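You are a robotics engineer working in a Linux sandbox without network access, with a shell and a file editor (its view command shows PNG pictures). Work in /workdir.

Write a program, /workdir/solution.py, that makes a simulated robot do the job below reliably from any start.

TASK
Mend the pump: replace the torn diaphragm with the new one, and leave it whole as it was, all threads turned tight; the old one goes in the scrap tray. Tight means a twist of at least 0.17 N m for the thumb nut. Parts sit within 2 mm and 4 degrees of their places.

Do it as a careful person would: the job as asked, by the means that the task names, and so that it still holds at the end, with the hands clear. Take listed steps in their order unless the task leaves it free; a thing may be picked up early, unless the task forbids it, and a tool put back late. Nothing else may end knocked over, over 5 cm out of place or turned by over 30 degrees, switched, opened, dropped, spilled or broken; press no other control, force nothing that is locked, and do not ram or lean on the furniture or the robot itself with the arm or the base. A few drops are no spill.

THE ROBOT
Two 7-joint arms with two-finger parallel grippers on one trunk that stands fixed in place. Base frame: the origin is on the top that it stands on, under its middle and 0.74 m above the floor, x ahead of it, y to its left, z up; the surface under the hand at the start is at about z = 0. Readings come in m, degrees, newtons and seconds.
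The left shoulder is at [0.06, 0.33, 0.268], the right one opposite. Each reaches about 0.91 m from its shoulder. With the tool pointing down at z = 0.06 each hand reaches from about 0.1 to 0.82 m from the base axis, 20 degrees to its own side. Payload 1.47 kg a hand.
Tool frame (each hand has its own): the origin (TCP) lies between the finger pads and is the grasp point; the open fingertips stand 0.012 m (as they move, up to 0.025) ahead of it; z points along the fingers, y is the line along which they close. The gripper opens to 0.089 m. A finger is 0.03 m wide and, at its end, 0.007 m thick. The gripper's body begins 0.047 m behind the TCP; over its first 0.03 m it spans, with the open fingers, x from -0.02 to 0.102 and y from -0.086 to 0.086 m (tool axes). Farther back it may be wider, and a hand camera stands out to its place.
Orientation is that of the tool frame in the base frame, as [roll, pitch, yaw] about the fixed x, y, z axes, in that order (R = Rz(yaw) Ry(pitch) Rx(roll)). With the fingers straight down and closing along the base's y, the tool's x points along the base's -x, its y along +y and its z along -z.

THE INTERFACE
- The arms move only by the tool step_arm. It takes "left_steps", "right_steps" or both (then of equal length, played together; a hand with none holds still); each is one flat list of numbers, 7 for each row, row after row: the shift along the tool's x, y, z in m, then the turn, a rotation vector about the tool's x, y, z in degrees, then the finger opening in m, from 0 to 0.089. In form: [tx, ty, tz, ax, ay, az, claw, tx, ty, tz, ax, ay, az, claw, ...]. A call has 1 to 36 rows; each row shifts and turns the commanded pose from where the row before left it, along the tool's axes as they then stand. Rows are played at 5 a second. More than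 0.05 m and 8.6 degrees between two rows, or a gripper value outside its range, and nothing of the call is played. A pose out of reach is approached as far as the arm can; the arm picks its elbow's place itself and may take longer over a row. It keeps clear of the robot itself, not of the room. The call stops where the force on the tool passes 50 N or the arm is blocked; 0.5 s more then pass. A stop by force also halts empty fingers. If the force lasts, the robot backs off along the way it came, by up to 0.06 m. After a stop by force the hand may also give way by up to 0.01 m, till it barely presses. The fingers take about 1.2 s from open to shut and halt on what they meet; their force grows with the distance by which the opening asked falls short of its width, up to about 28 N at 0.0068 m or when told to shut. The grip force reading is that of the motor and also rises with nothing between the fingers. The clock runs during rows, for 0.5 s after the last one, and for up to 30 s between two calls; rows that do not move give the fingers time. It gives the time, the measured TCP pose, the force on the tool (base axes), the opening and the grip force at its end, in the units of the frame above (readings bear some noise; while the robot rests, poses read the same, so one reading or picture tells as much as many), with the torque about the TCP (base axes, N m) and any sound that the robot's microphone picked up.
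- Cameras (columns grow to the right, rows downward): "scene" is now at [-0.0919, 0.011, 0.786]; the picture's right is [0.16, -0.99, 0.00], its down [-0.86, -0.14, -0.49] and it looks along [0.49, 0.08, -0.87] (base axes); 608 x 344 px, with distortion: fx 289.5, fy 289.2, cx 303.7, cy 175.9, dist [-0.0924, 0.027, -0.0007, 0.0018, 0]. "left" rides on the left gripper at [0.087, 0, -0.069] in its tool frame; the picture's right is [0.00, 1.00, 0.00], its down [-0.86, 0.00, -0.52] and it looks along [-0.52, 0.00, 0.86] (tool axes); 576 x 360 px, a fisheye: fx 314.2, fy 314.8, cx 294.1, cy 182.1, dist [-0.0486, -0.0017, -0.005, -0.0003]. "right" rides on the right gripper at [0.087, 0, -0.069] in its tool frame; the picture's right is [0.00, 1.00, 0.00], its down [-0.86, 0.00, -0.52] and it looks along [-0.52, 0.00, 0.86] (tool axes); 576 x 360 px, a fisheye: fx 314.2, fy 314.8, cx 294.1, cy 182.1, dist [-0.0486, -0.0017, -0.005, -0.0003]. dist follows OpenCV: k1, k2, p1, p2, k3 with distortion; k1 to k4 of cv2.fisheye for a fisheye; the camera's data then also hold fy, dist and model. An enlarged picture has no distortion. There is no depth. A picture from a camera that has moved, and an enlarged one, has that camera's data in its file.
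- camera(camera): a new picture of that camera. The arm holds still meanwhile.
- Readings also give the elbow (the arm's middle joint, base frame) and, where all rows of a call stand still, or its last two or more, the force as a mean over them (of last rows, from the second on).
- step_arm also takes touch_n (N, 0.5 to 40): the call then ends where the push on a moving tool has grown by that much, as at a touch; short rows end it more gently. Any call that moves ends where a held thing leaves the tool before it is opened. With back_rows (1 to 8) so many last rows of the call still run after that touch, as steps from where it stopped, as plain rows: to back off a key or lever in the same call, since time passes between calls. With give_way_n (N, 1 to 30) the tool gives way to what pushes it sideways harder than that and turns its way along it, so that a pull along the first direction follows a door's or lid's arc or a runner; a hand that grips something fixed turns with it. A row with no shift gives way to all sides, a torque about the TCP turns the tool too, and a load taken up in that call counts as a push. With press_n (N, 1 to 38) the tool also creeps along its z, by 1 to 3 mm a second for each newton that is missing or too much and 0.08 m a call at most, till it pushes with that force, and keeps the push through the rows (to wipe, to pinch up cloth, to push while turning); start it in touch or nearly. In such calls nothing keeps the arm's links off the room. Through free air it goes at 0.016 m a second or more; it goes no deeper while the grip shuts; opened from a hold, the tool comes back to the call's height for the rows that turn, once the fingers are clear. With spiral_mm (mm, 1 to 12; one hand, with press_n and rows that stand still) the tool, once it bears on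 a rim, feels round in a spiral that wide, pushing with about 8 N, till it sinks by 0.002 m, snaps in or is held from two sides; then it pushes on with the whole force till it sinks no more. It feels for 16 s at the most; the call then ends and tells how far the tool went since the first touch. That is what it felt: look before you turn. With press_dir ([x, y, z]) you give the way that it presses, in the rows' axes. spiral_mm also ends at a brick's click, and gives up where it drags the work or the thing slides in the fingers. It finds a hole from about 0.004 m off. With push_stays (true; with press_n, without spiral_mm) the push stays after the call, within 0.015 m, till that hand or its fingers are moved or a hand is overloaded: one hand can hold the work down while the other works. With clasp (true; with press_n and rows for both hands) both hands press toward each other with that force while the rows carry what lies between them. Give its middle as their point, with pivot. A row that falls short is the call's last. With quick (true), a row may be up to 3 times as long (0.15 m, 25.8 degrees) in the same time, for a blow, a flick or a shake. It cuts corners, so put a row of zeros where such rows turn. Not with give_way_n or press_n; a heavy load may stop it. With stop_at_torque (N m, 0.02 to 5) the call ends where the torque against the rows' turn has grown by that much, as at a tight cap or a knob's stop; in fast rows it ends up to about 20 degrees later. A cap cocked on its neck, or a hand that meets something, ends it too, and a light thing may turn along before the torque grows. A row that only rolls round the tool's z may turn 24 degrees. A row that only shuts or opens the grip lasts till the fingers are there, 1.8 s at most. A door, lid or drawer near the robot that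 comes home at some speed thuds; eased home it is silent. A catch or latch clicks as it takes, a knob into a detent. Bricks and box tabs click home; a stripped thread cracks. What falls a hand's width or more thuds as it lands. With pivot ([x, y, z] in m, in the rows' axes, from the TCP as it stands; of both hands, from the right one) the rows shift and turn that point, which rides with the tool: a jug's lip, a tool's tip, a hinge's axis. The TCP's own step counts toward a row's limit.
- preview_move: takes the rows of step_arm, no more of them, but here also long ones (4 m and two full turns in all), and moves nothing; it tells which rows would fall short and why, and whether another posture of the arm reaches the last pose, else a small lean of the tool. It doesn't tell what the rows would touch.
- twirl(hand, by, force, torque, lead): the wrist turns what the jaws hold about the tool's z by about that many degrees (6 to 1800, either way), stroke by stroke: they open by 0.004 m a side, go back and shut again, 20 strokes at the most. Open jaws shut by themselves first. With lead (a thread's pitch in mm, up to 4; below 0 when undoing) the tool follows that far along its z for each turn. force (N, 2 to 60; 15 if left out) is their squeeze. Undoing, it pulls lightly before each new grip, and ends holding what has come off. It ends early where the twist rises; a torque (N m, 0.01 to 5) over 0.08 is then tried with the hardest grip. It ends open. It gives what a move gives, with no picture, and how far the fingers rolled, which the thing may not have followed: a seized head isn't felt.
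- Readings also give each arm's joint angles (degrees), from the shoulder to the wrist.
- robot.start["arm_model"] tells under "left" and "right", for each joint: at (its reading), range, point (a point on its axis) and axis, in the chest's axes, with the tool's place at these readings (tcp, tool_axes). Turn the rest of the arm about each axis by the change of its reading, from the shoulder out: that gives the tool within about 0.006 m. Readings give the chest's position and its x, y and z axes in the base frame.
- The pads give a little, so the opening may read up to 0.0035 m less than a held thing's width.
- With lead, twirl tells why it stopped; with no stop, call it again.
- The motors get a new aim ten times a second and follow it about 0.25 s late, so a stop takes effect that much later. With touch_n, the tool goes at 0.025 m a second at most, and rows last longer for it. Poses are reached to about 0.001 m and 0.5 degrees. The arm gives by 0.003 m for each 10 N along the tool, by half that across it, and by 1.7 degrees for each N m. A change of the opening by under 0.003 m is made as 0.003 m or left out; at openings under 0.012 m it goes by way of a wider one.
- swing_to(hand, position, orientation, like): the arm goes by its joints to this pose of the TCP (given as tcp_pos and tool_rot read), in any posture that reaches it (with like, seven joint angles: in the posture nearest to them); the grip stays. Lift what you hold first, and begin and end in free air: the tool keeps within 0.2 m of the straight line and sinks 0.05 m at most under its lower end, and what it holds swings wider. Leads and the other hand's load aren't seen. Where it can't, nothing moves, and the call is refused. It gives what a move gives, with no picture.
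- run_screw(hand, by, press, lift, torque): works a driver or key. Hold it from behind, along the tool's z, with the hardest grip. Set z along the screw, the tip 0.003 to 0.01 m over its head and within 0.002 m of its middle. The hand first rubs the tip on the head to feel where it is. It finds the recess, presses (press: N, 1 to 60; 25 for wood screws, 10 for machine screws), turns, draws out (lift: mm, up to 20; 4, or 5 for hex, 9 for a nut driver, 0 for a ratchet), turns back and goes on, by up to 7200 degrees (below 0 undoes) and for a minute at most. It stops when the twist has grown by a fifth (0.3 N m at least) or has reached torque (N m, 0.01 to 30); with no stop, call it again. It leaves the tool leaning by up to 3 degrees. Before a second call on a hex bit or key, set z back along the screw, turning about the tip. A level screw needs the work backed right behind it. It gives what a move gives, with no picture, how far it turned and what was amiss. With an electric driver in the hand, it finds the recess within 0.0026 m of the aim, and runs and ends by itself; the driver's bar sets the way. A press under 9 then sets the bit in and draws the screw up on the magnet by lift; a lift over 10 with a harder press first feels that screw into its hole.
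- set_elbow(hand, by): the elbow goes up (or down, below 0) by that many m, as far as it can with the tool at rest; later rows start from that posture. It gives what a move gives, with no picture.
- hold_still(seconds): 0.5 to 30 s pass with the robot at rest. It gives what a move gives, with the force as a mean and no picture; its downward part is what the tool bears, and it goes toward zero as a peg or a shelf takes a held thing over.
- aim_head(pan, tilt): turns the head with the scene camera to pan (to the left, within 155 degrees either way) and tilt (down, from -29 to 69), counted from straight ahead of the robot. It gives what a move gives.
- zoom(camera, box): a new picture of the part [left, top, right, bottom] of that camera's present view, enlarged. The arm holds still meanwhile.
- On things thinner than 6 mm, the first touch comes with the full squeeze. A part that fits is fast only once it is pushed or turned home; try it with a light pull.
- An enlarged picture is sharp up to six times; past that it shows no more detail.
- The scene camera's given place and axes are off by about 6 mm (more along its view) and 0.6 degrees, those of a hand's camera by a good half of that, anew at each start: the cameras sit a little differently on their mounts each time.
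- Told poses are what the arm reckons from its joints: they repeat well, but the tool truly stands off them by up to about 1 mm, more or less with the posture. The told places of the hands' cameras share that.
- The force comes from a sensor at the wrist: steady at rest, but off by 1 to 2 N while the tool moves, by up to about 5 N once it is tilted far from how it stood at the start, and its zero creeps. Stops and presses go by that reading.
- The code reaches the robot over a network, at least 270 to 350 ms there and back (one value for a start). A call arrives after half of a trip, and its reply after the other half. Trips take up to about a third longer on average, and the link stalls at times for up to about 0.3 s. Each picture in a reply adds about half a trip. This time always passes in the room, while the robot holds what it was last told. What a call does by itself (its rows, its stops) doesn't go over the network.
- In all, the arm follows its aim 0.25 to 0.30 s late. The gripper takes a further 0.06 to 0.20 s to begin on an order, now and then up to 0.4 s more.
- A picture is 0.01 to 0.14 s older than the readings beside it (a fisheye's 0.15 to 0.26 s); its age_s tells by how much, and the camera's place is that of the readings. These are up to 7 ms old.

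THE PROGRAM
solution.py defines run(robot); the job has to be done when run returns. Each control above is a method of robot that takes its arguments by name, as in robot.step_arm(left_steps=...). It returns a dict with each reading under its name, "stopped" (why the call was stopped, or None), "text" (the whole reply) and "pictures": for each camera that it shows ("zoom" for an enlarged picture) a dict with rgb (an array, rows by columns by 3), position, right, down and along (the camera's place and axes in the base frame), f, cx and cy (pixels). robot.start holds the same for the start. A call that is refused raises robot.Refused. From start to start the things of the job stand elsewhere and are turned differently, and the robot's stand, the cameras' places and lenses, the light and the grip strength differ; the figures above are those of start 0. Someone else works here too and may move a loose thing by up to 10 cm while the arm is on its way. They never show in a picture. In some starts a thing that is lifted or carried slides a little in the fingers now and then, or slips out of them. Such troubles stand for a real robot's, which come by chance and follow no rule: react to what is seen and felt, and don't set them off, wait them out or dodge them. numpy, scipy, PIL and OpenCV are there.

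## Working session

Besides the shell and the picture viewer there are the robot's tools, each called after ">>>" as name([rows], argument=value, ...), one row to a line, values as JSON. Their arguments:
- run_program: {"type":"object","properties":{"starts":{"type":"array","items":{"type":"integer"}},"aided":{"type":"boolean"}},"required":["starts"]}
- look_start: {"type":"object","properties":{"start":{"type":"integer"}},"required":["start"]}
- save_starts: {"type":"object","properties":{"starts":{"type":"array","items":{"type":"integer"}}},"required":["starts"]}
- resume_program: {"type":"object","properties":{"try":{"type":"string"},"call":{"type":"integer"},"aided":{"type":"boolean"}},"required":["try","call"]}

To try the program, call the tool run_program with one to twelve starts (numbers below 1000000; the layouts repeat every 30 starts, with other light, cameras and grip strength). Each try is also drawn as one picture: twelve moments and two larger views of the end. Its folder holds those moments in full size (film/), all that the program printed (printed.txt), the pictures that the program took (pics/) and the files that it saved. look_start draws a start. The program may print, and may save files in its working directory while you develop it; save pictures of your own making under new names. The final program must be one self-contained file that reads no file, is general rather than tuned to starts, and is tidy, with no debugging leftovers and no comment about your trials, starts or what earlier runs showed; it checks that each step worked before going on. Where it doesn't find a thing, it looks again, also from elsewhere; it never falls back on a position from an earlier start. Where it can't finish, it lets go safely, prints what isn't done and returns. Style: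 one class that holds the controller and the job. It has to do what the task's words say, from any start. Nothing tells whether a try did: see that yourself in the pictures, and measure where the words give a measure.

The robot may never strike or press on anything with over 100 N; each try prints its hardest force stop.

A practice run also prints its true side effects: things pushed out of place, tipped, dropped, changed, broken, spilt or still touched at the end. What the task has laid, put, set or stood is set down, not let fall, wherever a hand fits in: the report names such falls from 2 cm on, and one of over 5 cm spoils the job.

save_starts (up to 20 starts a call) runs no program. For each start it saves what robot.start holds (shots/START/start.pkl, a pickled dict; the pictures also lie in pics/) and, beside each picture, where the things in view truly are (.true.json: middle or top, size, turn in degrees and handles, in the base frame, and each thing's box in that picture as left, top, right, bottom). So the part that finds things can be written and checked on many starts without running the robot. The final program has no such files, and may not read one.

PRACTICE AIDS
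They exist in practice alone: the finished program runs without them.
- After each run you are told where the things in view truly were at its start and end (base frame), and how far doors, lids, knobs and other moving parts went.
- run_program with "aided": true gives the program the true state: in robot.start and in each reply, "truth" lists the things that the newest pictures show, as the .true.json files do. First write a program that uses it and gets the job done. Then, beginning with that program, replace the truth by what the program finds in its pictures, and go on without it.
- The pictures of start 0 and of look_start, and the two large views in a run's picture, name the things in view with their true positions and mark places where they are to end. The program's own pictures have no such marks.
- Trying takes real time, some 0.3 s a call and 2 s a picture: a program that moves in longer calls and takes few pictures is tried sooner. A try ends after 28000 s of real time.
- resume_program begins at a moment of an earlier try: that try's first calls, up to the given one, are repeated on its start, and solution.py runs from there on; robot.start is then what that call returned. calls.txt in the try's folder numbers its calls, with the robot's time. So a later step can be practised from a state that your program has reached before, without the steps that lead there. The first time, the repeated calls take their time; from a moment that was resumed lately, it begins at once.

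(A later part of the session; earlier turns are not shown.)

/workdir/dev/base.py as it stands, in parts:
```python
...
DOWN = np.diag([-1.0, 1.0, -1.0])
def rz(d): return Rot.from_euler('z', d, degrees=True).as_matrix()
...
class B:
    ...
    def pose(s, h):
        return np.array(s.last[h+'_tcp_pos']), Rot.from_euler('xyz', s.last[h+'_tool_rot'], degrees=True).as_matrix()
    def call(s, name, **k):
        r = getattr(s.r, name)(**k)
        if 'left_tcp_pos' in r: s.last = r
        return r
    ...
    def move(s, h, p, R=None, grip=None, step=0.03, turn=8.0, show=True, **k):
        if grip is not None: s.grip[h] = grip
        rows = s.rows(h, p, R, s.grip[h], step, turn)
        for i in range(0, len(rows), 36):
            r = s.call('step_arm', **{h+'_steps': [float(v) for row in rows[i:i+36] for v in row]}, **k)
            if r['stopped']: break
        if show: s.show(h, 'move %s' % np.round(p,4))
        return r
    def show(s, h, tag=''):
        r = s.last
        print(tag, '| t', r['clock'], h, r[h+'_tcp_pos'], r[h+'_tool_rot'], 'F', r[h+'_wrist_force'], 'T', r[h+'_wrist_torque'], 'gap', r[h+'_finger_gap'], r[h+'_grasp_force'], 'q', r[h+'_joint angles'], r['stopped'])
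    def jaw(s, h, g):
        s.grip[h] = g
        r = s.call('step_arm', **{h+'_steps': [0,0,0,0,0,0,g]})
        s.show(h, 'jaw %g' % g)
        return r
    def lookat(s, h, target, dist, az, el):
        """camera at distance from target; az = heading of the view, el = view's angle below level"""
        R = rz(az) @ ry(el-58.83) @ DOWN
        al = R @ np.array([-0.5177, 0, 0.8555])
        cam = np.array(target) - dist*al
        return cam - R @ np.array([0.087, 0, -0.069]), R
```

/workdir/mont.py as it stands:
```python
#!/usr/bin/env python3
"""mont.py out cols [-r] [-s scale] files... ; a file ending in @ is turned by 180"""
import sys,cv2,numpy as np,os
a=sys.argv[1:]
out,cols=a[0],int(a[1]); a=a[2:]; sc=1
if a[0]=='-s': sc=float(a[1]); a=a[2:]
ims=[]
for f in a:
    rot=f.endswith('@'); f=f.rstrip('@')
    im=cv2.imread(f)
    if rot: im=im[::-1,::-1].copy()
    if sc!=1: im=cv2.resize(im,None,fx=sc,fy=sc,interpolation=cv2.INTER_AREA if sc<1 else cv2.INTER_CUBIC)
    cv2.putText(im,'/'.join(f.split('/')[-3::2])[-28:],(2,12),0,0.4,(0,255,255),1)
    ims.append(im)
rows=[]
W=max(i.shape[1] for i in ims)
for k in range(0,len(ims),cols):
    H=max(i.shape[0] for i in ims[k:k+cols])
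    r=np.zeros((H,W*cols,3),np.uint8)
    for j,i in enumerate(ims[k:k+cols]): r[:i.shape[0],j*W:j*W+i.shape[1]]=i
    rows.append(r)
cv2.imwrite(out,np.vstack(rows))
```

```bash
cd /workdir/runs/004_start0; grep -E "touch|still" printed.txt | cut -c1-170; ls pics | tr '\n' ' '; cd pics; /workdir/mont.py /workdir/pics/m.png 2 $(ls *left.png | tail -2) $(ls *zoom.png | sed -n '1p;5p')
```

```text
still | t 6.5 left [0.3303, 0.2001, 0.1003] [-180.0, 0.0, -180.0] F [0.1, 0.1, 0.2] T [-0.01, 0.02, 0.0] gap 0.0888 0.0 q [55.2, -23.9, -32.1, 160.4, -18.9, 41.7, -140.3]
   touch 0.089 | t 15.4 left [0.3304, 0.2006, 0.0124] [-180.0, 0.0, -180.0] F [0.3, -0.1, 0.3] T [-0.01, 0.03, 0.0] gap 0.0888 0.1 q [62.9, -1.6, -38.2, 163.6, -3.2, 17.6
   touch 0.07 | t 23.2 left [0.3296, 0.1994, 0.0189] [-180.0, 0.0, -180.0] F [0.0, 0.1, 0.0] T [-0.01, 0.0, 0.0] gap 0.07 0.0 q [62.2, -3.7, -38.1, 163.6, -6.8, 19.5, -14
   touch 0.054 | t 30.2 left [0.3306, 0.2002, 0.0224] [-180.0, 0.0, -180.0] F [0.4, 0.0, 0.0] T [-0.01, 0.04, 0.01] gap 0.054 0.2 q [61.5, -4.7, -38.0, 163.5, -8.2, 20.4,
   touch 0.04 | t 36.9 left [0.3296, 0.2002, 0.0244] [-180.0, 0.0, -180.0] F [-0.1, 0.1, 0.5] T [0.0, 0.01, 0.0] gap 0.04 0.0 q [61.1, -5.4, -37.7, 163.6, -9.3, 20.9, -14
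   touch 0.024 | t 43.3 left [0.3298, 0.2002, 0.0254] [-180.0, 0.0, -180.0] F [0.3, -0.1, -0.2] T [0.0, 0.04, 0.0] gap 0.024 0.0 q [60.8, -5.7, -37.5, 163.6, -9.6, 21.2, 
   touch 0.014 | t 49.1 left [0.3302, 0.1994, 0.0253] [-180.0, 0.0, -180.0] F [1.0, 0.1, 1.7] T [-0.03, 0.03, 0.02] gap 0.014 0.0 q [60.9, -5.6, -37.4, 163.5, -9.3, 21.2,
   touch 0 | t 55.7 left [0.3303, 0.2006, 0.0245] [-180.0, 0.0, -180.0] F [0.6, 0.4, 1.7] T [-0.03, 0.04, 0.0] gap 0.0 22.7 q [60.8, -5.4, -37.4, 163.5, -9.2, 21.0, -147.
still | t 60.9 left [0.2479, 0.0494, 0.1602] [180.0, 0.0, 180.0] F [0.2, -0.2, -0.1] T [0.02, 0.03, 0.0] gap 0.04 0.1 q [68.0, -21.0, -11.6, 149.2, -5.3, 51.5, -119.6] No
still | t 67.2 left [0.2477, 0.0488, 0.1153] [180.0, 0.0, 180.0] F [0.5, -2.0, -0.1] T [0.0, 0.0, -0.01] gap 0.0248 27.6 q [68.0, -15.2, -12.1, 152.9, -4.7, 42.2, -120.2]
000_left.json 000_left.png 000_right.json 000_right.png 000_scene.json 000_scene.png 044_left.json 044_left.png 046_left.json 046_left.png 050_zoom.json 050_zoom.png 053_zoom.json 053_zoom.png 056_zoom.json 056_zoom.png 059_zoom.json 059_zoom.png 062_zoom.json 062_zoom.png 
```

View /workdir/pics/m.png

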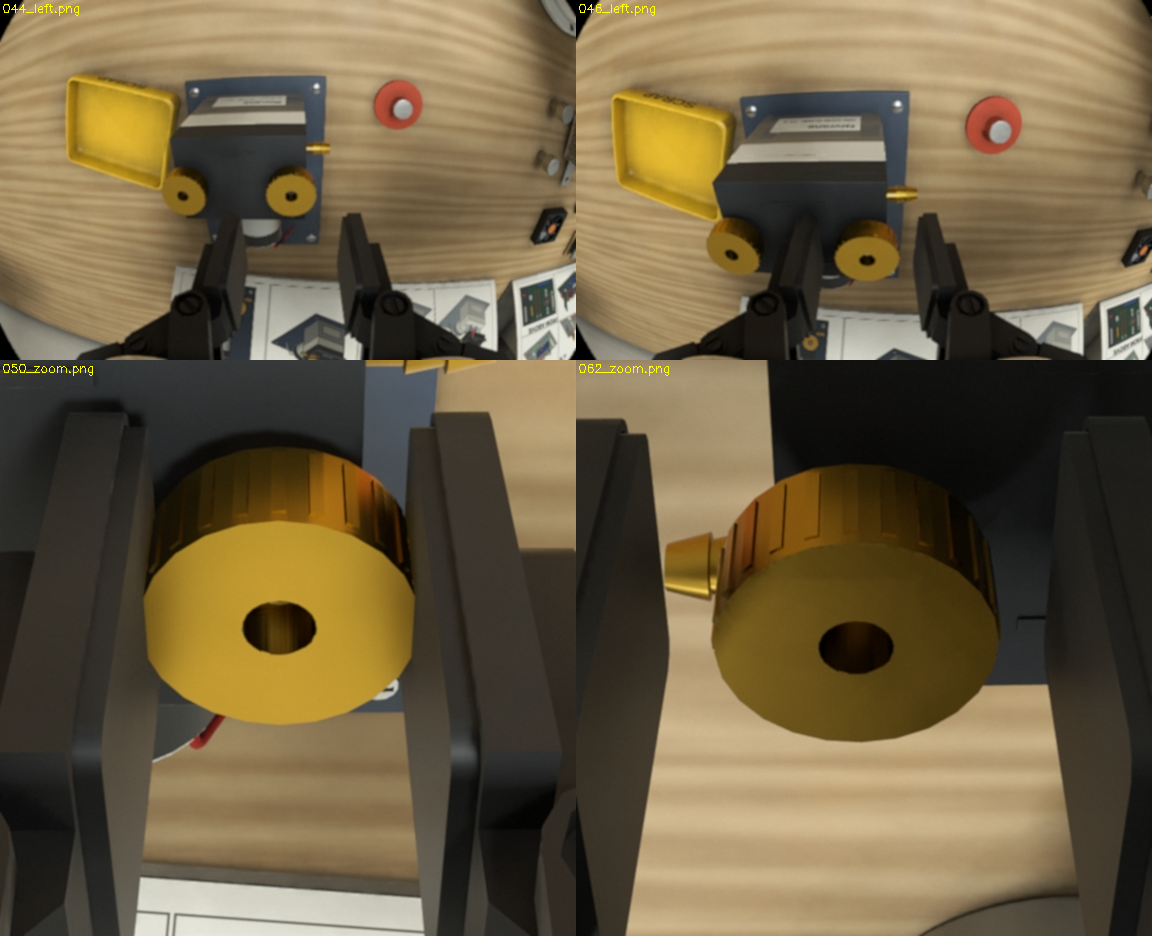

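```bash
cd /workdir; cat >> dev/base.py <<'E'
def extra(r): return [l for l in r['text'].split('\n') if not l.startswith(('left_','right_','chest','head','clock'))]
def tr(r, *names): return [(t['name'],t.get('centre'),t.get('yaw'),t.get('tilt')) for t in r.get('truth',[]) if 'centre' in t and any(n in t['name'] for n in names)]
E
cat > dev/e3.py <<'E'
def run(robot):
    b = B(robot)
    for k in range(8):
        r = b.call('twirl', hand='left', by=-360, lead=-1.0, force=30)
        b.show('left','twirl')
        print(extra(r))
        z=b.call('zoom', camera='left', box=[234,200,354,320]); print(tr(z,'thumb'))
        if r['left_finger_gap']<0.026: break
    b.grip['left']=0.0
    p,R=b.pose('left')
    b.move('left', p+[0,0,0.03], R, step=0.003)
    z=b.call('zoom', camera='left', box=[204,150,384,330]); print(tr(z,'thumb'))
    b.move('left', [0.30,0.049,0.18], DOWN@rz(179))
    z=b.call('camera', camera='left'); print(tr(z,'thumb'))
    p,R = b.lookat('right', [0.248,0.049,0.12], 0.2, 80, 20)
    b.move('right', p+[0,-0.1,0.1], R)
    b.call('camera', camera='right')
    b.call('zoom', camera='right', box=[234,60,354,180])
    b.call('zoom', camera='scene', box=[295,175,345,205])
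E
cat dev/base.py dev/e3.py > solution.py
```

```text
(no output)
```

>>> resume_program(try="004_start0", call=48, aided=true)

```text
start 0: the program ran to its end; ended at 313 s after 14 calls; force stops 0; side effects: pump nut0 is still touched; picture: runs/005_start0/film.png
truly, at the start (base frame, m): new diaphragm middle [0.229, 0.135, 0.007], turned -72.0 degrees; valve plate middle [0.248, 0.02, 0.06], turned -90.0 degrees; pump head middle [0.248, 0.02, 0.079], turned -90.0 degrees; thumb nut middle [0.248, 0.049, 0.095], turned -90.0 degrees; thumb nut middle [0.248, -0.009, 0.095], turned -90.0 degrees; scrap tray top [0.241, -0.103, 0.004], turned -109.0 degrees; pump leaflet middle [0.531, 0.113, 0.133], turned -97.0 degrees; scrap tray middle [0.241, -0.103, 0.011], turned -109.0 degrees; knurled nut middle [0.268, 0.322, 0.014], turned -90.0 degrees; knurled nut middle [0.208, 0.322, 0.014], turned -90.0 degrees; small fan middle [0.368, 0.395, 0.008], turned -90.0 degrees; heat sink middle [0.238, 0.393, 0.019], turned -90.0 degrees
truly, at the end (base frame, m): new diaphragm middle [0.229, 0.135, 0.007], turned -72.0 degrees; valve plate middle [0.248, 0.02, 0.06], turned -90.0 degrees; pump head middle [0.248, 0.02, 0.079], turned -90.0 degrees; thumb nut middle [0.3, 0.049, 0.162], turned -85.0 degrees; thumb nut middle [0.248, -0.009, 0.095], turned -90.0 degrees; scrap tray top [0.241, -0.103, 0.004], turned -109.0 degrees; scrap tray middle [0.241, -0.103, 0.011], turned -109.0 degrees; pump leaflet middle [0.531, 0.113, 0.133], turned -97.0 degrees; knurled nut middle [0.268, 0.322, 0.014], turned -90.0 degrees; knurled nut middle [0.208, 0.322, 0.014], turned -90.0 degrees; heat sink middle [0.238, 0.393, 0.019], turned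 -90.0 degrees; small fan middle [0.368, 0.395, 0.008], turned -90.0 degrees
twirl | t 251.5 left [0.249, 0.0493, 0.1181] [179.3, 1.1, -0.4] F [0.2, 0.1, -0.3] T [-0.01, 0.03, 0.0] gap 0.0376 0.1 q [20.2, -18.4, 36.0, 152.1, 17.4, 44.4, 41.7] None
['fingers rolled: -360.0', 'strokes: 4']
[('thumb nut', [0.248, 0.049, 0.1], -88.0, 0), ('thumb nut', [0.248, -0.009, 0.095], -90.0, 0)]
twirl | t 289.7 left [0.2488, 0.0493, 0.1184] [179.3, 1.2, 0.1] F [0.1, 0.1, -0.2] T [-0.01, 0.02, 0.0] gap 0.0376 0.1 q [19.6, -18.7, 36.6, 152.0, 17.8, 44.6, 42.0] None
['fingers rolled: -360.0', 'strokes: 4']
[('thumb nut', [0.248, 0.049, 0.101], -86.0, 0), ('thumb nut', [0.248, -0.009, 0.095], -90.0, 0)]
twirl | t 299.2 left [0.2486, 0.0495, 0.1236] [-178.7, -0.5, 140.3] F [0.1, 0.3, -0.9] T [-0.05, 0.02, -0.02] gap 0.0248 27.9 q [-4.1, -30.3, 59.7, 150.2, 35.3, 52.2, 168.5] it has come off its thread and is still held
['fingers rolled: -140.0', 'strokes: 2', 'stopped: it has come off its thread and is still held']
[('thumb nut', [0.249, 0.049, 0.107], 54.0, 3), ('thumb nut', [0.248, -0.009, 0.095], -90.0, 0)]
move [0.2486 0.0495 0.1536] | t 302.8 left [0.2482, 0.0495, 0.1537] [-178.7, -0.5, 140.3] F [0.2, 0.0, -1.0] T [0.0, 0.03, -0.01] gap 0.0248 28.1 q [-2.2, -34.3, 55.1, 147.8, 34.3, 58.8, 168.4] None
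[('thumb nut', [0.248, 0.049, 0.137], 54.0, 3), ('thumb nut', [0.248, -0.009, 0.095], -90.0, 0)]
move [0.3   0.049 0.18 ] | t 307.9 left [0.3002, 0.0487, 0.179] [179.9, -0.1, 1.2] F [0.3, 0.4, -0.9] T [-0.04, 0.03, 0.0] gap 0.0248 28.3 q [17.1, -18.6, 31.1, 141.6, 11.6, 54.8, 41.3] None
[('thumb nut', [0.3, 0.048, 0.162], -85.0, 1), ('thumb nut', [0.248, -0.009, 0.095], -90.0, 0)]
move [ 0.2346 -0.1267  0.2892] | t 311.4 right [0.2349, -0.1264, 0.2886] [179.9, 38.7, -99.9] F [-0.1, -0.9, -0.8] T [0.17, -0.03, -0.01] gap 0.0888 0.0 q [96.2, -103.5, -40.7, 164.3, -47.4, 76.4, -175.5] None
```

```bash
cd /workdir; ls runs; cat $(ls -d runs/* | tail -1)/printed.txt | cut -c1-250
```

```text
003_start0
004_start0
005_start0
twirl | t 251.5 left [0.249, 0.0493, 0.1181] [179.3, 1.1, -0.4] F [0.2, 0.1, -0.3] T [-0.01, 0.03, 0.0] gap 0.0376 0.1 q [20.2, -18.4, 36.0, 152.1, 17.4, 44.4, 41.7] None
['fingers rolled: -360.0', 'strokes: 4']
[('thumb nut', [0.248, 0.049, 0.1], -88.0, 0), ('thumb nut', [0.248, -0.009, 0.095], -90.0, 0)]
twirl | t 289.7 left [0.2488, 0.0493, 0.1184] [179.3, 1.2, 0.1] F [0.1, 0.1, -0.2] T [-0.01, 0.02, 0.0] gap 0.0376 0.1 q [19.6, -18.7, 36.6, 152.0, 17.8, 44.6, 42.0] None
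['fingers rolled: -360.0', 'strokes: 4']
[('thumb nut', [0.248, 0.049, 0.101], -86.0, 0), ('thumb nut', [0.248, -0.009, 0.095], -90.0, 0)]
twirl | t 299.2 left [0.2486, 0.0495, 0.1236] [-178.7, -0.5, 140.3] F [0.1, 0.3, -0.9] T [-0.05, 0.02, -0.02] gap 0.0248 27.9 q [-4.1, -30.3, 59.7, 150.2, 35.3, 52.2, 168.5] it has come off its thread and is still held
['fingers rolled: -140.0', 'strokes: 2', 'stopped: it has come off its thread and is still held']
[('thumb nut', [0.249, 0.049, 0.107], 54.0, 3), ('thumb nut', [0.248, -0.009, 0.095], -90.0, 0)]
move [0.2486 0.0495 0.1536] | t 302.8 left [0.2482, 0.0495, 0.1537] [-178.7, -0.5, 140.3] F [0.2, 0.0, -1.0] T [0.0, 0.03, -0.01] gap 0.0248 28.1 q [-2.2, -34.3, 55.1, 147.8, 34.3, 58.8, 168.4] None
[('thumb nut', [0.248, 0.049, 0.137], 54.0, 3), ('thumb nut', [0.248, -0.009, 0.095], -90.0, 0)]
move [0.3   0.049 0.18 ] | t 307.9 left [0.3002, 0.0487, 0.179] [179.9, -0.1, 1.2] F [0.3, 0.4, -0.9] T [-0.04, 0.03, 0.0] gap 0.0248 28.3 q [17.1, -18.6, 31.1, 141.6, 11.6, 54.8, 41.3] None
[('thumb nut', [0.3, 0.048, 0.162], -85.0, 1), ('thumb nut', [0.248, -0.009, 0.095], -90.0, 0)]
move [ 0.2346 -0.1267  0.2892] | t 311.4 right [0.2349, -0.1264, 0.2886] [179.9, 38.7, -99.9] F [-0.1, -0.9, -0.8] T [0.17, -0.03, -0.01] gap 0.0888 0.0 q [96.2, -103.5, -40.7, 164.3, -47.4, 76.4, -175.5] None
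```

```bash
cd /workdir/runs/005_start0/pics; ls *.png | tr '\n' ' '; /workdir/mont.py /workdir/pics/m.png 2 $(ls *.png | tail -5)
```

```text
063_zoom.png 066_zoom.png 069_zoom.png 071_zoom.png 073_zoom.png 076_left.png 078_right.png 079_zoom.png 080_zoom.png 
```

View /workdir/pics/m.png

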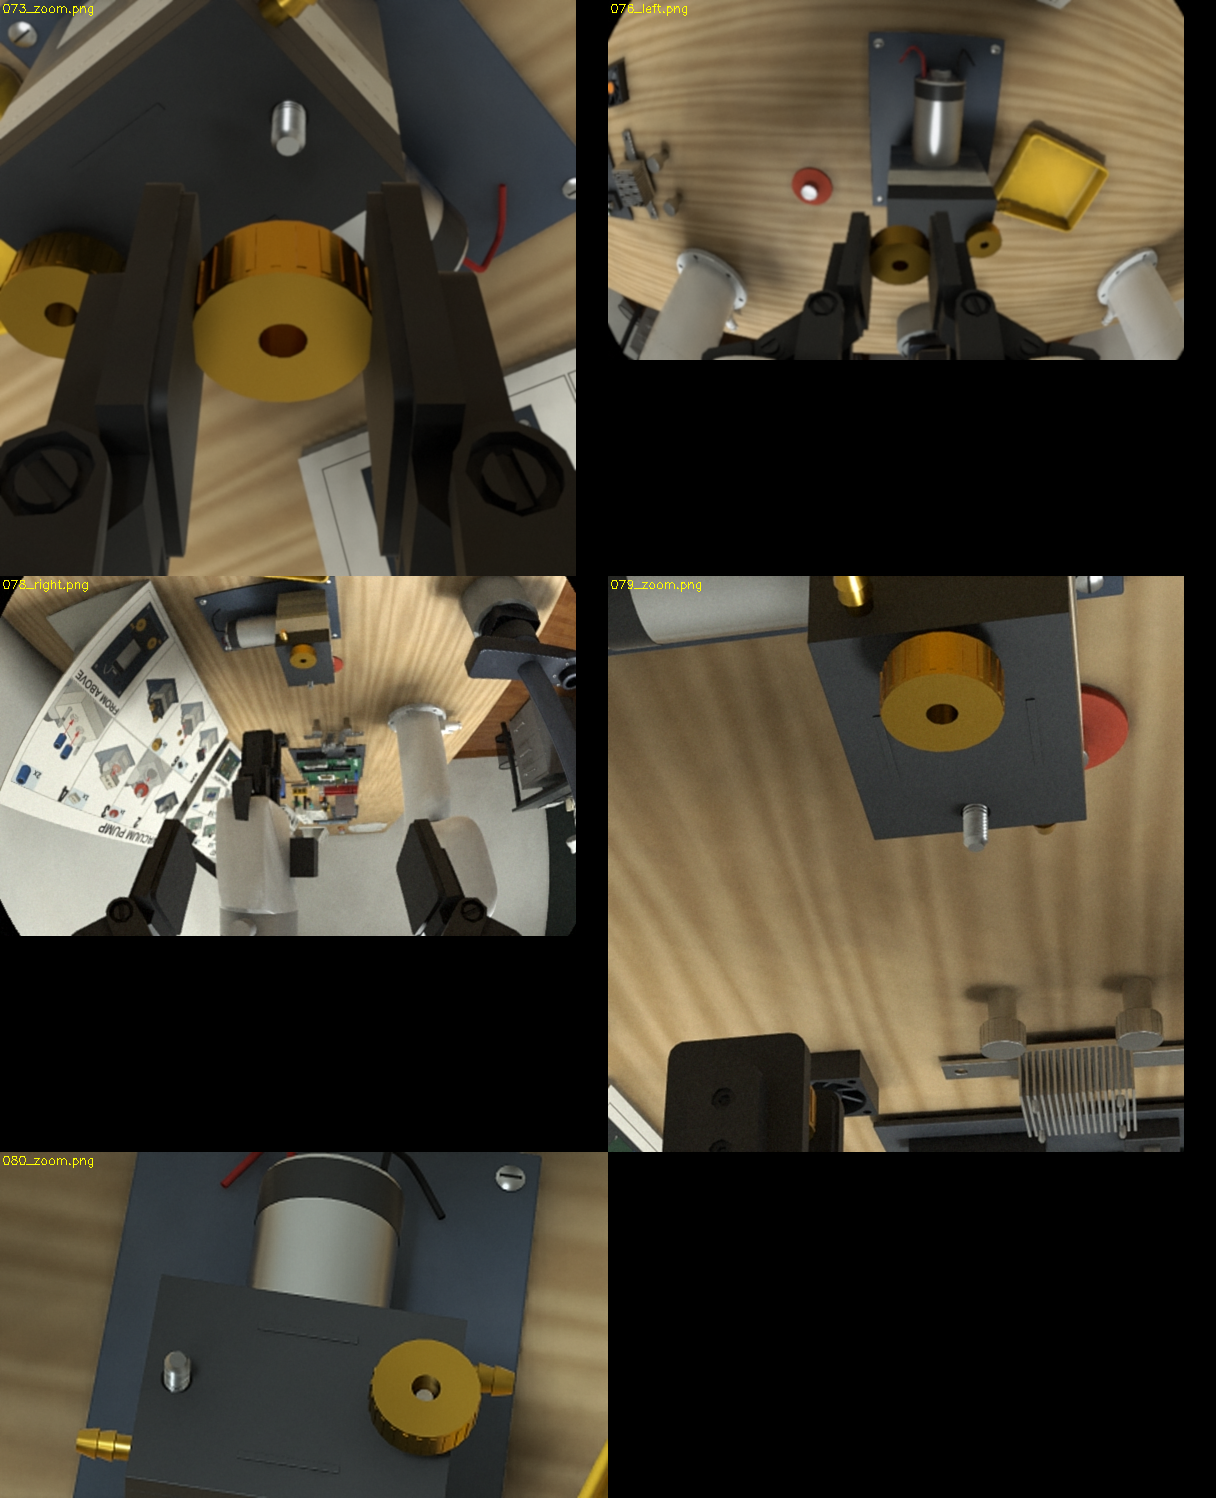

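```bash
cd /workdir; tail -16 runs/005_start0/calls.txt | tr '\n' ';'; cat > dev/e4.py <<'E'
def roll(b,h,deg,g,dz=0,n=None,**k):
    n = n or int(np.ceil(abs(deg)/24))
    r=b.call('step_arm', **{h+'_steps':[0,0,dz/n,0,0,deg/n,g]*n}, **k)
    b.show(h,'roll %d'%deg); return r
def run(robot):
    b = B(robot); h='left'
    b.grip['left']=0.0; b.grip['right']=0.089
    b.move('right', [0.33, -0.30, 0.35], DOWN)
    b.move(h, [0.30,0.049,0.18], DOWN@rz(-90))
    b.move(h, [0.33,0.16,0.18], DOWN)
    b.move(h, [0.33,0.16,0.035], DOWN)
    b.move(h, [0.33,0.16,0.02], DOWN, step=0.002, touch_n=3)
    b.jaw(h,0.04)
    b.move(h, [0.33,0.16,0.16], DOWN)
    print(tr(b.call('camera',camera=h),'thumb'))
    b.move(h, [0.248,-0.009,0.16], DOWN)
    b.move(h, [0.248,-0.009,0.16], DOWN@rz(30))
    b.move(h, [0.248,-0.009,0.1165], DOWN@rz(30), step=0.01)
    b.move(h, [0.248,-0.009,0.1165], DOWN@rz(30), step=0.01)
    for k in range(11):
        b.jaw(h,0.0)
        roll(b,h,-288,0.0,dz=-0.0008)
        r=b.call('step_arm', left_steps=[0,0,-0.001,0,0,0,0]*3+[0]*14, touch_n=4); b.show(h,'pull'); print(extra(r))
        if not r['stopped']: break
        b.jaw(h,0.033)
        roll(b,h,288,0.033)
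        b.move(h, [0.248,-0.009,0.1165+0.0008*(k+1)], DOWN@rz(30), step=0.01)
    print(tr(b.call('camera',camera=h),'thumb'))
E
cat dev/base.py dev/e4.py > solution.py
```

```text
47 213.6 s twirl;48 213.9 s zoom;49 251.5 s twirl;50 251.8 s zoom;51 289.7 s twirl;52 290.1 s zoom;53 299.2 s twirl;54 299.5 s zoom;55 302.8 s step_arm;56 303.0 s zoom;57 307.9 s step_arm;58 308.2 s camera;59 311.4 s step_arm;60 311.7 s camera;61 312.1 s zoom;62 312.6 s zoom;
```

>>> resume_program(try="005_start0", call=62, aided=true)

```text
start 0: the program ran to its end; ended at 429 s after 58 calls; force stops 0; side effects: pump nut1 is still touched; picture: runs/006_start0/film.png
truly, at the start (base frame, m): new diaphragm middle [0.229, 0.135, 0.007], turned -72.0 degrees; valve plate middle [0.248, 0.02, 0.06], turned -90.0 degrees; pump head middle [0.248, 0.02, 0.079], turned -90.0 degrees; thumb nut middle [0.248, 0.049, 0.095], turned -90.0 degrees; thumb nut middle [0.248, -0.009, 0.095], turned -90.0 degrees; scrap tray top [0.241, -0.103, 0.004], turned -109.0 degrees; pump leaflet middle [0.531, 0.113, 0.133], turned -97.0 degrees; scrap tray middle [0.241, -0.103, 0.011], turned -109.0 degrees; knurled nut middle [0.268, 0.322, 0.014], turned -90.0 degrees; knurled nut middle [0.208, 0.322, 0.014], turned -90.0 degrees; small fan middle [0.368, 0.395, 0.008], turned -90.0 degrees; heat sink middle [0.238, 0.393, 0.019], turned -90.0 degrees
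truly, at the end (base frame, m): new diaphragm middle [0.229, 0.135, 0.007], turned -72.0 degrees; valve plate middle [0.248, 0.02, 0.06], turned -90.0 degrees; pump head middle [0.248, 0.02, 0.079], turned -90.0 degrees; thumb nut middle [0.331, 0.16, 0.008], turned 94.0 degrees; thumb nut middle [0.248, -0.009, 0.105], turned 46.0 degrees; scrap tray top [0.241, -0.103, 0.004], turned -109.0 degrees; scrap tray middle [0.241, -0.103, 0.011], turned -109.0 degrees; pump leaflet middle [0.531, 0.113, 0.133], turned -97.0 degrees; knurled nut middle [0.268, 0.322, 0.014], turned -90.0 degrees; knurled nut middle [0.208, 0.322, 0.014], turned -90.0 degrees; heat sink middle [0.238, 0.393, 0.019], turned -90.0 degrees; small fan middle [0.368, 0.395, 0.008], turned -90.0 degrees
13] [179.9, 0.4, 150.1] F [-0.1, -0.3, -0.6] T [0.03, -0.01, 0.0] gap 0.0332 0.0 q [43.3, -6.6, 17.8, 143.3, 2.6, 42.8, -150.8] None
move [ 0.248  -0.009   0.1213] | t 408.2 left [0.248, -0.0093, 0.1214] [-179.8, 0.0, 149.8] F [0.1, -0.2, -0.7] T [0.03, 0.01, 0.0] gap 0.0332 0.0 q [43.3, -6.5, 17.7, 143.0, 3.2, 43.1, -151.7] None
jaw 0 | t 409.8 left [0.248, -0.009, 0.1213] [-179.8, 0.0, 149.8] F [0.5, 0.7, -0.4] T [0.06, -0.01, 0.0] gap 0.0248 28.2 q [43.3, -6.5, 17.7, 143.0, 3.1, 43.1, -151.6] None
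roll -288 | t 413.9 left [0.2479, -0.0089, 0.122] [-180.0, 0.0, 77.8] F [1.0, -1.6, -4.0] T [-0.03, -0.01, 0.03] gap 0.0248 27.9 q [21.6, -8.1, 39.4, 142.9, 7.4, 43.6, 133.1] None
pull | t 415.4 left [0.2479, -0.0089, 0.122] [-180.0, 0.0, 77.8] F [-0.6, 0.7, -0.7] T [0.02, 0.02, 0.02] gap 0.0248 28.2 q [21.5, -8.0, 39.4, 142.8, 7.4, 43.7, 133.1] stopped in row 4 (left hand): the force on the tool changed by as much as was asked; the commanded pose now lies on the row's line, as far along as the tool got
["left joints allow a turn about the tool's z of: [310.0, -40.0]", "stopped in row 4 (left hand): the force on the tool changed by as much as was asked; the commanded pose now lies on the row's line, as far along as the tool got"]
jaw 0.033 | t 417.6 left [0.2479, -0.009, 0.1206] [-180.0, 0.0, 77.8] F [0.0, -0.1, -0.6] T [0.02, 0.01, 0.0] gap 0.0328 0.0 q [21.5, -7.8, 39.5, 142.9, 7.3, 43.4, 133.2] None
roll 288 | t 420.9 left [0.2478, -0.009, 0.1215] [-179.8, 0.1, 149.6] F [-0.2, -0.2, -0.4] T [0.03, -0.03, -0.01] gap 0.0328 0.1 q [43.0, -6.7, 17.9, 143.2, 3.2, 43.1, -151.9] None
move [ 0.248  -0.009   0.1221] | t 421.9 left [0.2485, -0.0089, 0.1222] [179.8, -0.3, 150.4] F [-0.1, -0.2, -0.5] T [0.03, -0.02, -0.01] gap 0.0328 0.1 q [42.9, -6.4, 18.1, 142.6, 2.8, 43.8, -150.9] None
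jaw 0 | t 423.6 left [0.2482, -0.0093, 0.1221] [179.9, -0.3, 150.3] F [-1.3, -2.1, -0.5] T [0.02, -0.03, -0.03] gap 0.0244 28.2 q [42.9, -6.3, 18.1, 142.6, 2.9, 43.8, -150.9] None
roll -288 | t 426.8 left [0.2482, -0.0089, 0.1226] [-179.9, 0.0, 78.2] F [-0.2, 0.1, -0.7] T [-0.01, -0.02, 0.0] gap 0.0244 28.1 q [21.3, -8.1, 39.6, 142.7, 7.5, 43.9, 133.4] None
pull | t 428.6 left [0.2478, -0.0087, 0.1257] [-179.9, 0.0, 78.0] F [0.0, 0.0, -1.0] T [0.01, 0.0, 0.0] gap 0.0244 28.7 q [21.5, -8.6, 39.4, 142.5, 7.9, 44.5, 133.0] None
["left joints allow a turn about the tool's z of: [310.0, -40.0]"]
[('thumb nut', [0.331, 0.16, 0.008], 94.0, 0), ('thumb nut', [0.248, -0.009, 0.105], 46.0, 0)]
```

```bash
cd /workdir; cat $(ls -d runs/* | tail -1)/printed.txt | cut -c1-230 | head -40
```

```text
move [ 0.33 -0.3   0.35] | t 315.8 right [0.33, -0.3006, 0.3499] [179.8, 0.0, 179.8] F [0.0, -0.1, -0.3] T [0.01, 0.0, 0.0] gap 0.0888 0.1 q [76.4, -60.2, -36.4, 128.2, -31.9, 103.8, -132.1] None
move [0.3   0.049 0.18 ] | t 319.0 left [0.3001, 0.0495, 0.1804] [-179.9, 0.0, -90.1] F [0.1, 0.1, -0.8] T [-0.02, 0.0, -0.01] gap 0.0248 27.7 q [30.5, -16.9, 18.2, 141.7, 6.3, 54.5, -45.9] None
move [0.33 0.16 0.18] | t 322.2 left [0.3297, 0.1603, 0.1802] [179.9, -0.2, 179.9] F [0.1, 0.0, -1.0] T [0.0, 0.01, 0.0] gap 0.0248 28.0 q [39.2, -26.8, -6.7, 150.4, -3.6, 56.5, -145.0] None
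move [0.33  0.16  0.035] | t 324.0 left [0.3306, 0.1597, 0.0354] [-179.9, 0.0, 179.9] F [0.1, 0.2, -0.7] T [-0.03, 0.0, 0.0] gap 0.0248 27.6 q [40.3, -3.7, -8.4, 159.7, -1.2, 23.9, -147.1] None
move [0.33 0.16 0.02] | t 326.5 left [0.3305, 0.1596, 0.0253] [-179.9, 0.1, -180.0] F [0.2, 0.1, 0.2] T [0.01, 0.03, 0.0] gap 0.0248 27.9 q [40.3, -1.4, -8.3, 159.8, -0.4, 21.4, -147.6] stopped in row 8 (left hand): the force on t
jaw 0.04 | t 327.9 left [0.3305, 0.1597, 0.0252] [-179.9, 0.1, -180.0] F [0.3, -0.1, -0.2] T [0.02, 0.03, -0.01] gap 0.0396 0.1 q [40.3, -1.4, -8.3, 159.9, -0.4, 21.4, -147.6] None
move [0.33 0.16 0.16] | t 329.7 left [0.3294, 0.1605, 0.1605] [-179.8, 0.2, 180.0] F [0.3, 0.3, -0.6] T [-0.05, 0.05, -0.01] gap 0.0396 0.0 q [39.1, -25.3, -6.9, 152.9, -3.7, 52.0, -144.9] None
[('thumb nut', [0.331, 0.16, 0.008], 94.0, 0), ('thumb nut', [0.248, -0.009, 0.095], -90.0, 0)]
move [ 0.248 -0.009  0.16 ] | t 332.4 left [0.2486, -0.0099, 0.1594] [179.4, -0.4, -180.0] F [-0.1, 0.3, -0.3] T [-0.05, -0.02, -0.01] gap 0.0396 0.1 q [50.6, -9.8, 10.1, 139.2, 2.3, 51.2, -120.9] None
move [ 0.248 -0.009  0.16 ] | t 334.0 left [0.2478, -0.0089, 0.1598] [-179.9, 0.2, 150.0] F [0.1, 0.1, -0.1] T [0.0, 0.01, -0.01] gap 0.0396 0.1 q [53.2, -10.7, 7.7, 140.4, 1.9, 50.0, -150.5] None
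move [ 0.248  -0.009   0.1165] | t 335.8 left [0.2481, -0.0093, 0.1156] [-179.9, 0.1, 150.1] F [0.0, 0.1, -0.3] T [-0.01, 0.01, 0.0] gap 0.0396 0.1 q [52.9, -5.5, 8.1, 143.4, 1.2, 41.9, -149.8] None
move [ 0.248  -0.009   0.1165] | t 336.9 left [0.2479, -0.0094, 0.1172] [-179.9, 0.2, 150.1] F [0.2, 0.0, -0.3] T [0.0, 0.02, -0.01] gap 0.0396 0.1 q [52.9, -5.8, 8.1, 143.4, 1.2, 42.1, -149.8] None
jaw 0 | t 338.5 left [0.2475, -0.0089, 0.1171] [-179.8, 0.2, 150.1] F [-1.1, -2.0, -0.3] T [-0.02, 0.03, 0.05] gap 0.024 28.0 q [52.9, -5.9, 8.1, 143.6, 1.3, 42.0, -149.8] None
roll -288 | t 341.7 left [0.2482, -0.0086, 0.1179] [179.8, 0.0, 77.9] F [-0.1, -1.1, -0.3] T [0.0, -0.01, 0.02] gap 0.0232 27.9 q [32.7, -6.6, 28.4, 143.4, 4.5, 42.4, 135.4] None
pull | t 343.4 left [0.2482, -0.0086, 0.1179] [179.9, 0.0, 78.0] F [-0.1, 0.2, -0.2] T [0.04, 0.03, 0.01] gap 0.0232 28.2 q [32.7, -6.6, 28.4, 143.4, 4.6, 42.4, 135.5] stopped in row 4 (left hand): the force on the tool changed by
["left joints allow a turn about the tool's z of: [310.0, -40.0]", "stopped in row 4 (left hand): the force on the tool changed by as much as was asked; the commanded pose now lies on the row's line, as far along as the tool got"]
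jaw 0.033 | t 344.6 left [0.2482, -0.0086, 0.118] [179.9, 0.0, 78.0] F [0.1, 0.0, -0.1] T [0.0, 0.01, 0.0] gap 0.0332 0.0 q [32.7, -6.6, 28.4, 143.4, 4.5, 42.4, 135.5] None
roll 288 | t 347.8 left [0.2478, -0.0085, 0.1178] [180.0, 0.0, 149.9] F [0.0, 0.2, -0.1] T [-0.03, -0.01, 0.0] gap 0.0332 0.0 q [48.8, -5.9, 12.2, 143.4, 1.9, 42.5, -150.6] None
move [ 0.248  -0.009   0.1173] | t 348.9 left [0.2489, -0.0093, 0.1178] [-180.0, 0.0, 150.1] F [-0.1, -0.2, -0.2] T [0.03, -0.02, 0.0] gap 0.0332 0.1 q [48.7, -5.7, 12.2, 143.1, 1.8, 42.5, -150.4] None
jaw 0 | t 350.6 left [0.2479, -0.0092, 0.1177] [-180.0, 0.0, 150.2] F [0.5, 1.3, 0.2] T [0.01, 0.01, 0.0] gap 0.0248 28.0 q [48.7, -5.8, 12.3, 143.2, 1.8, 42.5, -150.2] None
roll -288 | t 353.8 left [0.2479, -0.0091, 0.1185] [-180.0, 0.0, 78.2] F [-0.3, 0.2, -0.1] T [0.01, -0.01, 0.02] gap 0.0248 28.3 q [28.7, -6.8, 32.4, 143.1, 5.3, 42.8, 135.2] None
pull | t 355.2 left [0.2479, -0.0091, 0.1185] [-180.0, 0.0, 78.1] F [0.1, 0.1, -0.7] T [0.0, 0.02, -0.01] gap 0.0248 27.7 q [28.7, -6.8, 32.3, 143.1, 5.3, 42.8, 135.0] stopped in row 3 (left hand): the force on the tool changed by
["left joints allow a turn about the tool's z of: [310.0, -40.0]", "stopped in row 3 (left hand): the force on the tool changed by as much as was asked; the commanded pose now lies on the row's line, as far along as the tool got"]
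jaw 0.033 | t 356.5 left [0.2479, -0.0091, 0.1185] [-180.0, 0.0, 78.1] F [0.0, -0.1, -0.2] T [0.02, 0.0, -0.01] gap 0.0328 0.1 q [28.7, -6.8, 32.3, 143.1, 5.3, 42.8, 135.0] None
roll 288 | t 359.7 left [0.248, -0.0089, 0.1183] [-180.0, 0.2, 149.8] F [-0.3, 0.3, -0.5] T [-0.04, -0.05, -0.01] gap 0.0328 0.1 q [46.3, -6.1, 14.7, 143.4, 2.1, 42.3, -150.8] None
move [ 0.248  -0.009   0.1181] | t 360.8 left [0.2479, -0.009, 0.1184] [-179.9, 0.2, 150.0] F [0.1, 0.3, -0.4] T [-0.05, 0.01, 0.0] gap 0.0328 0.1 q [46.3, -6.1, 14.7, 143.4, 2.2, 42.3, -150.7] None
jaw 0 | t 362.2 left [0.2478, -0.0091, 0.1184] [-179.9, 0.2, 150.5] F [-0.3, -0.7, -0.2] T [-0.05, 0.04, -0.03] gap 0.0244 27.9 q [46.3, -6.1, 14.7, 143.4, 2.3, 42.3, -150.2] None
roll -288 | t 365.5 left [0.2481, -0.009, 0.1192] [-179.9, 0.1, 78.4] F [-0.2, -0.2, -0.1] T [0.01, 0.0, -0.03] gap 0.024 28.1 q [26.2, -7.1, 34.8, 143.1, 6.2, 42.9, 134.6] None
pull | t 366.9 left [0.2481, -0.009, 0.1192] [-179.9, 0.1, 78.3] F [-0.1, 0.0, -0.3] T [0.01, -0.01, 0.01] gap 0.024 28.0 q [26.2, -7.1, 34.8, 143.1, 6.2, 42.9, 134.5] stopped in row 3 (left hand): the force on the tool changed by
["left joints allow a turn about the tool's z of: [310.0, -40.0]", "stopped in row 3 (left hand): the force on the tool changed by as much as was asked; the commanded pose now lies on the row's line, as far along as the tool got"]
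jaw 0.033 | t 368.3 left [0.2481, -0.009, 0.1191] [-179.9, 0.1, 78.3] F [0.0, 0.1, -0.5] T [-0.01, -0.01, 0.0] gap 0.0332 0.0 q [26.2, -7.1, 34.8, 143.1, 6.2, 42.9, 134.5] None
roll 288 | t 371.5 left [0.2482, -0.0091, 0.1192] [-179.8, 0.1, 150.3] F [0.1, 0.2, -0.4] T [-0.02, 0.02, -0.01] gap 0.0332 0.2 q [44.9, -6.2, 16.0, 143.3, 2.7, 42.5, -150.9] None
move [ 0.248  -0.009   0.1189] | t 372.5 left [0.2482, -0.0092, 0.1192] [179.8, -0.2, 150.0] F [0.2, 0.1, -0.3] T [-0.02, 0.03, -0.01] gap 0.0332 0.0 q [44.9, -5.9, 16.1, 142.8, 2.3, 43.1, -150.8] None
jaw 0 | t 373.9 left [0.248, -0.0092, 0.1191] [179.8, -0.2, 150.0] F [-0.2, -0.5, -0.4] T [-0.03, 0.02, 0.01] gap 0.0244 27.5 q [44.9, -5.9, 16.1, 142.8, 2.3, 43.1, -150.7] None
roll -288 | t 377.2 left [0.2481, -0.009, 0.1196] [-179.9, 0.0, 77.8] F [-0.1, -0.2, -0.1] T [0.01, 0.02, 0.01] gap 0.0244 27.3 q [24.8, -7.3, 36.2, 143.0, 6.4, 43.1, 134.0] None
pull | t 378.6 left [0.2481, -0.009, 0.1196] [-179.9, 0.0, 77.9] F [0.0, 0.0, -0.5] T [0.02, 0.02, 0.01] gap 0.0244 27.9 q [24.8, -7.3, 36.2, 142.9, 6.4, 43.2, 134.0] stopped in row 3 (left hand): the force on the tool changed by 
["left joints allow a turn about the tool's z of: [310.0, -40.0]", "stopped in row 3 (left hand): the force on the tool changed by as much as was asked; the commanded pose now lies on the row's line, as far along as the tool got"]
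jaw 0.033 | t 379.8 left [0.2481, -0.0091, 0.1196] [-179.9, 0.0, 77.9] F [-0.1, -0.1, -0.5] T [0.02, -0.02, 0.0] gap 0.0332 0.0 q [24.8, -7.3, 36.2, 142.9, 6.4, 43.2, 134.0] None
roll 288 | t 383.0 left [0.2482, -0.0087, 0.1196] [179.9, 0.1, 149.9] F [0.1, -0.1, -0.4] T [0.02, 0.02, 0.0] gap 0.0332 0.1 q [44.2, -6.3, 16.9, 143.2, 2.5, 42.8, -151.0] None
move [ 0.248  -0.009   0.1197] | t 384.0 left [0.2481, -0.0089, 0.1198] [179.9, 0.1, 150.1] F [0.0, -0.1, -0.3] T [0.02, 0.0, 0.0] gap 0.0332 0.1 q [44.1, -6.3, 16.9, 143.1, 2.5, 42.8, -150.7] None
```

```bash
cd /workdir; tail -1 runs/006_start0/calls.txt; python3 - <<'E'
s=open('dev/base.py').read()
s=s.replace("""'q', r[h+'_joint angles'], r['stopped'])""","""'q7', r[h+'_joint angles'][6], (r['stopped'] or '')[:60])""")
open('dev/base.py','w').write(s)
E
cat > dev/e5.py <<'E'
def run(robot):
    b = B(robot); h='left'
    b.grip['left']=0.0; b.grip['right']=0.089
    def look(box=None,*n):
        r=b.call('zoom',camera=h,box=box) if box else b.call('camera',camera=h)
        print('   ',tr(r,*n))
    p,R=b.pose(h)
    b.move(h, p+[0,0,0.04], R, step=0.01)
    b.move(h, p+[0,0,0.04], DOWN@rz(-100))
    b.move(h, [0.33,0.11,0.17], DOWN)
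    b.move(h, [0.33,0.11,0.035], DOWN)
    b.move(h, [0.33,0.11,0.02], DOWN, step=0.002, touch_n=3)
    b.jaw(h,0.04)
    b.move(h, [0.33,0.11,0.16], DOWN)
    G=DOWN@rz(-90)
    b.move(h, [0.248,0.02,0.16], G, grip=0.075)
    look(None,'head','thumb'); look([174,100,414,300])
    b.move(h, [0.248,0.02,0.0945], G, step=0.01)
    b.jaw(h,0.0)
    look([144,130,444,350])
    b.move(h, [0.248,0.02,0.13], G, step=0.002, touch_n=15)
    look([144,130,444,350],'head','valve')
    b.move(h, [0.248,0.02,0.16], G)
    look([144,60,444,350],'head','valve')
    b.move(h, [0.25,0.22,0.16], G)
    b.move(h, [0.25,0.22,0.04], G)
    b.move(h, [0.25,0.22,0.01], G, step=0.002, touch_n=4)
    b.jaw(h,0.075)
    b.move(h, [0.25,0.22,0.16], G)
    b.move(h, [0.248,0.02,0.16], G)
    look([194,80,394,260],'head','valve','diaph')
    b.move(h, [0.248,0.02,0.0745], G, step=0.01)
    b.jaw(h,0.0)
    look([144,130,444,350])
    b.move(h, [0.248,0.02,0.13], G, step=0.002, touch_n=15)
    look([144,60,444,350],'head','valve','diaph')
    b.move(h, [0.248,0.02,0.16], G)
    b.move(h, [0.15,0.18,0.16], G)
    b.move(h, [0.15,0.18,0.04], G)
    b.move(h, [0.15,0.18,0.01], G, step=0.002, touch_n=4)
    b.jaw(h,0.075)
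    b.move(h, [0.15,0.18,0.16], G)
    b.move(h, [0.248,0.02,0.14], G)
    look([194,80,394,260],'head','valve','diaph')
    b.call('zoom', camera='scene', box=[230,160,390,250])
E
cat dev/base.py dev/e5.py > solution.py
```

```text
120 429.0 s camera
```

>>> resume_program(try="006_start0", call=120, aided=true)

```text
start 0: the program ran to its end; ended at 507 s after 38 calls; force stops 0; side effects: none; picture: runs/007_start0/film.png
truly, at the start (base frame, m): new diaphragm middle [0.229, 0.135, 0.007], turned -72.0 degrees; valve plate middle [0.248, 0.02, 0.06], turned -90.0 degrees; pump head middle [0.248, 0.02, 0.079], turned -90.0 degrees; thumb nut middle [0.248, 0.049, 0.095], turned -90.0 degrees; thumb nut middle [0.248, -0.009, 0.095], turned -90.0 degrees; scrap tray top [0.241, -0.103, 0.004], turned -109.0 degrees; pump leaflet middle [0.531, 0.113, 0.133], turned -97.0 degrees; scrap tray middle [0.241, -0.103, 0.011], turned -109.0 degrees; knurled nut middle [0.268, 0.322, 0.014], turned -90.0 degrees; knurled nut middle [0.208, 0.322, 0.014], turned -90.0 degrees; small fan middle [0.368, 0.395, 0.008], turned -90.0 degrees; heat sink middle [0.238, 0.393, 0.019], turned -90.0 degrees
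truly, at the end (base frame, m): new diaphragm middle [0.229, 0.135, 0.007], turned -72.0 degrees; valve plate middle [0.151, 0.18, 0.01], turned -91.0 degrees; pump head middle [0.25, 0.219, 0.009], turned -90.0 degrees; pump valve middle [0.151, 0.191, 0.022], turned -92.0 degrees; pump valve middle [0.15, 0.169, 0.022], turned -94.0 degrees; thumb nut middle [0.331, 0.16, 0.008], turned 94.0 degrees; thumb nut middle [0.33, 0.11, 0.008], turned 149.0 degrees; torn diaphragm middle [0.248, 0.02, 0.053], turned -90.0 degrees; scrap tray top [0.241, -0.103, 0.004], turned -109.0 degrees; scrap tray middle [0.241, -0.103, 0.011], turned -109.0 degrees; pump leaflet middle [0.531, 0.113, 0.133], turned -97.0 degrees; knurled nut middle [0.268, 0.322, 0.014], turned -90.0 degrees; knurled nut middle [0.208, 0.322, 0.014], turned -90.0 degrees; heat sink middle [0.238, 0.393, 0.019], turned -90.0 degrees; small fan middle [0.368, 0.395, 0.008], turned -90.0 degrees
25 0.22 0.16] | t 471.9 left [0.2497, 0.2197, 0.1597] [-180.0, 0.0, -89.8] F [-0.1, -0.1, -0.9] T [0.04, -0.01, -0.01] gap 0.0748 0.1 q7 -59.7 
move [0.248 0.02  0.16 ] | t 474.9 left [0.2481, 0.0205, 0.1601] [179.9, 0.0, -89.8] F [0.1, 0.2, -0.6] T [-0.02, 0.02, 0.0] gap 0.0748 0.1 q7 -36.6 
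    [('new diaphragm', [0.229, 0.135, 0.007], -72.0, 0), ('valve plate', [0.248, 0.02, 0.06], -90.0, 0), ('pump head', [0.25, 0.219, 0.009], -90.0, 0), ('pump valve', [0.248, 0.031, 0.072], -90.0, 0), ('pump valve', [0.248, 0.009, 0.072], -90.0, 0)]
move [0.248  0.02   0.0745] | t 478.2 left [0.2483, 0.02, 0.0749] [179.9, 0.0, -90.3] F [0.2, -0.2, -0.2] T [0.03, 0.03, 0.0] gap 0.0748 0.1 q7 -33.7 
jaw 0 | t 480.5 left [0.2483, 0.02, 0.0751] [179.9, 0.0, -90.3] F [0.1, -0.1, -0.2] T [0.01, 0.02, 0.0] gap 0.054 28.1 q7 -33.7 
    []
move [0.248 0.02  0.13 ] | t 488.2 left [0.2482, 0.0189, 0.1305] [179.9, 0.0, -90.3] F [0.1, -0.1, -1.1] T [0.0, 0.02, 0.0] gap 0.054 27.5 q7 -36.2 
    [('new diaphragm', [0.229, 0.135, 0.007], -72.0, 0), ('valve plate', [0.248, 0.019, 0.115], -90.0, 0), ('pump head', [0.25, 0.219, 0.009], -90.0, 0), ('pump valve', [0.248, 0.031, 0.127], -90.0, 0), ('pump valve', [0.248, 0.008, 0.127], -90.0, 0), ('torn diaphragm', [0.248, 0.02, 0.053], -90.0, 0)]
move [0.248 0.02  0.16 ] | t 489.6 left [0.248, 0.021, 0.1597] [179.9, 0.0, -89.8] F [0.2, 0.1, -1.1] T [-0.03, 0.02, 0.0] gap 0.054 28.2 q7 -36.7 
move [0.15 0.18 0.16] | t 492.7 left [0.1497, 0.1787, 0.161] [179.9, 0.0, -89.8] F [0.2, 0.1, -1.1] T [-0.02, 0.03, 0.0] gap 0.054 27.6 q7 -41.0 
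move [0.15 0.18 0.04] | t 495.1 left [0.15, 0.1805, 0.0393] [-179.8, 0.0, -90.2] F [0.0, 0.3, -1.2] T [-0.04, 0.0, 0.0] gap 0.054 27.9 q7 13.9 
move [0.15 0.18 0.01] | t 498.9 left [0.1507, 0.1799, 0.0313] [-179.8, 0.0, -90.2] F [0.2, 0.2, -1.1] T [-0.03, 0.03, 0.0] gap 0.054 27.8 q7 14.0 
jaw 0.075 | t 500.6 left [0.1507, 0.1799, 0.0313] [-179.8, 0.0, -90.2] F [0.3, 0.1, -0.2] T [-0.02, 0.05, 0.0] gap 0.0748 0.0 q7 14.0 
move [0.15 0.18 0.16] | t 503.2 left [0.1503, 0.1799, 0.1592] [179.9, 0.2, -90.1] F [0.0, 0.0, -0.4] T [0.0, 0.0, 0.0] gap 0.0748 0.1 q7 22.1 
move [0.248 0.02  0.14 ] | t 505.6 left [0.2487, 0.0203, 0.1397] [179.8, 0.1, -89.6] F [0.1, 0.1, -0.6] T [-0.01, 0.03, 0.0] gap 0.0748 0.0 q7 21.1 
    [('new diaphragm', [0.229, 0.135, 0.007], -72.0, 0), ('valve plate', [0.151, 0.18, 0.01], -91.0, 0), ('pump head', [0.25, 0.219, 0.009], -90.0, 0), ('torn diaphragm', [0.248, 0.02, 0.053], -90.0, 0)]
```

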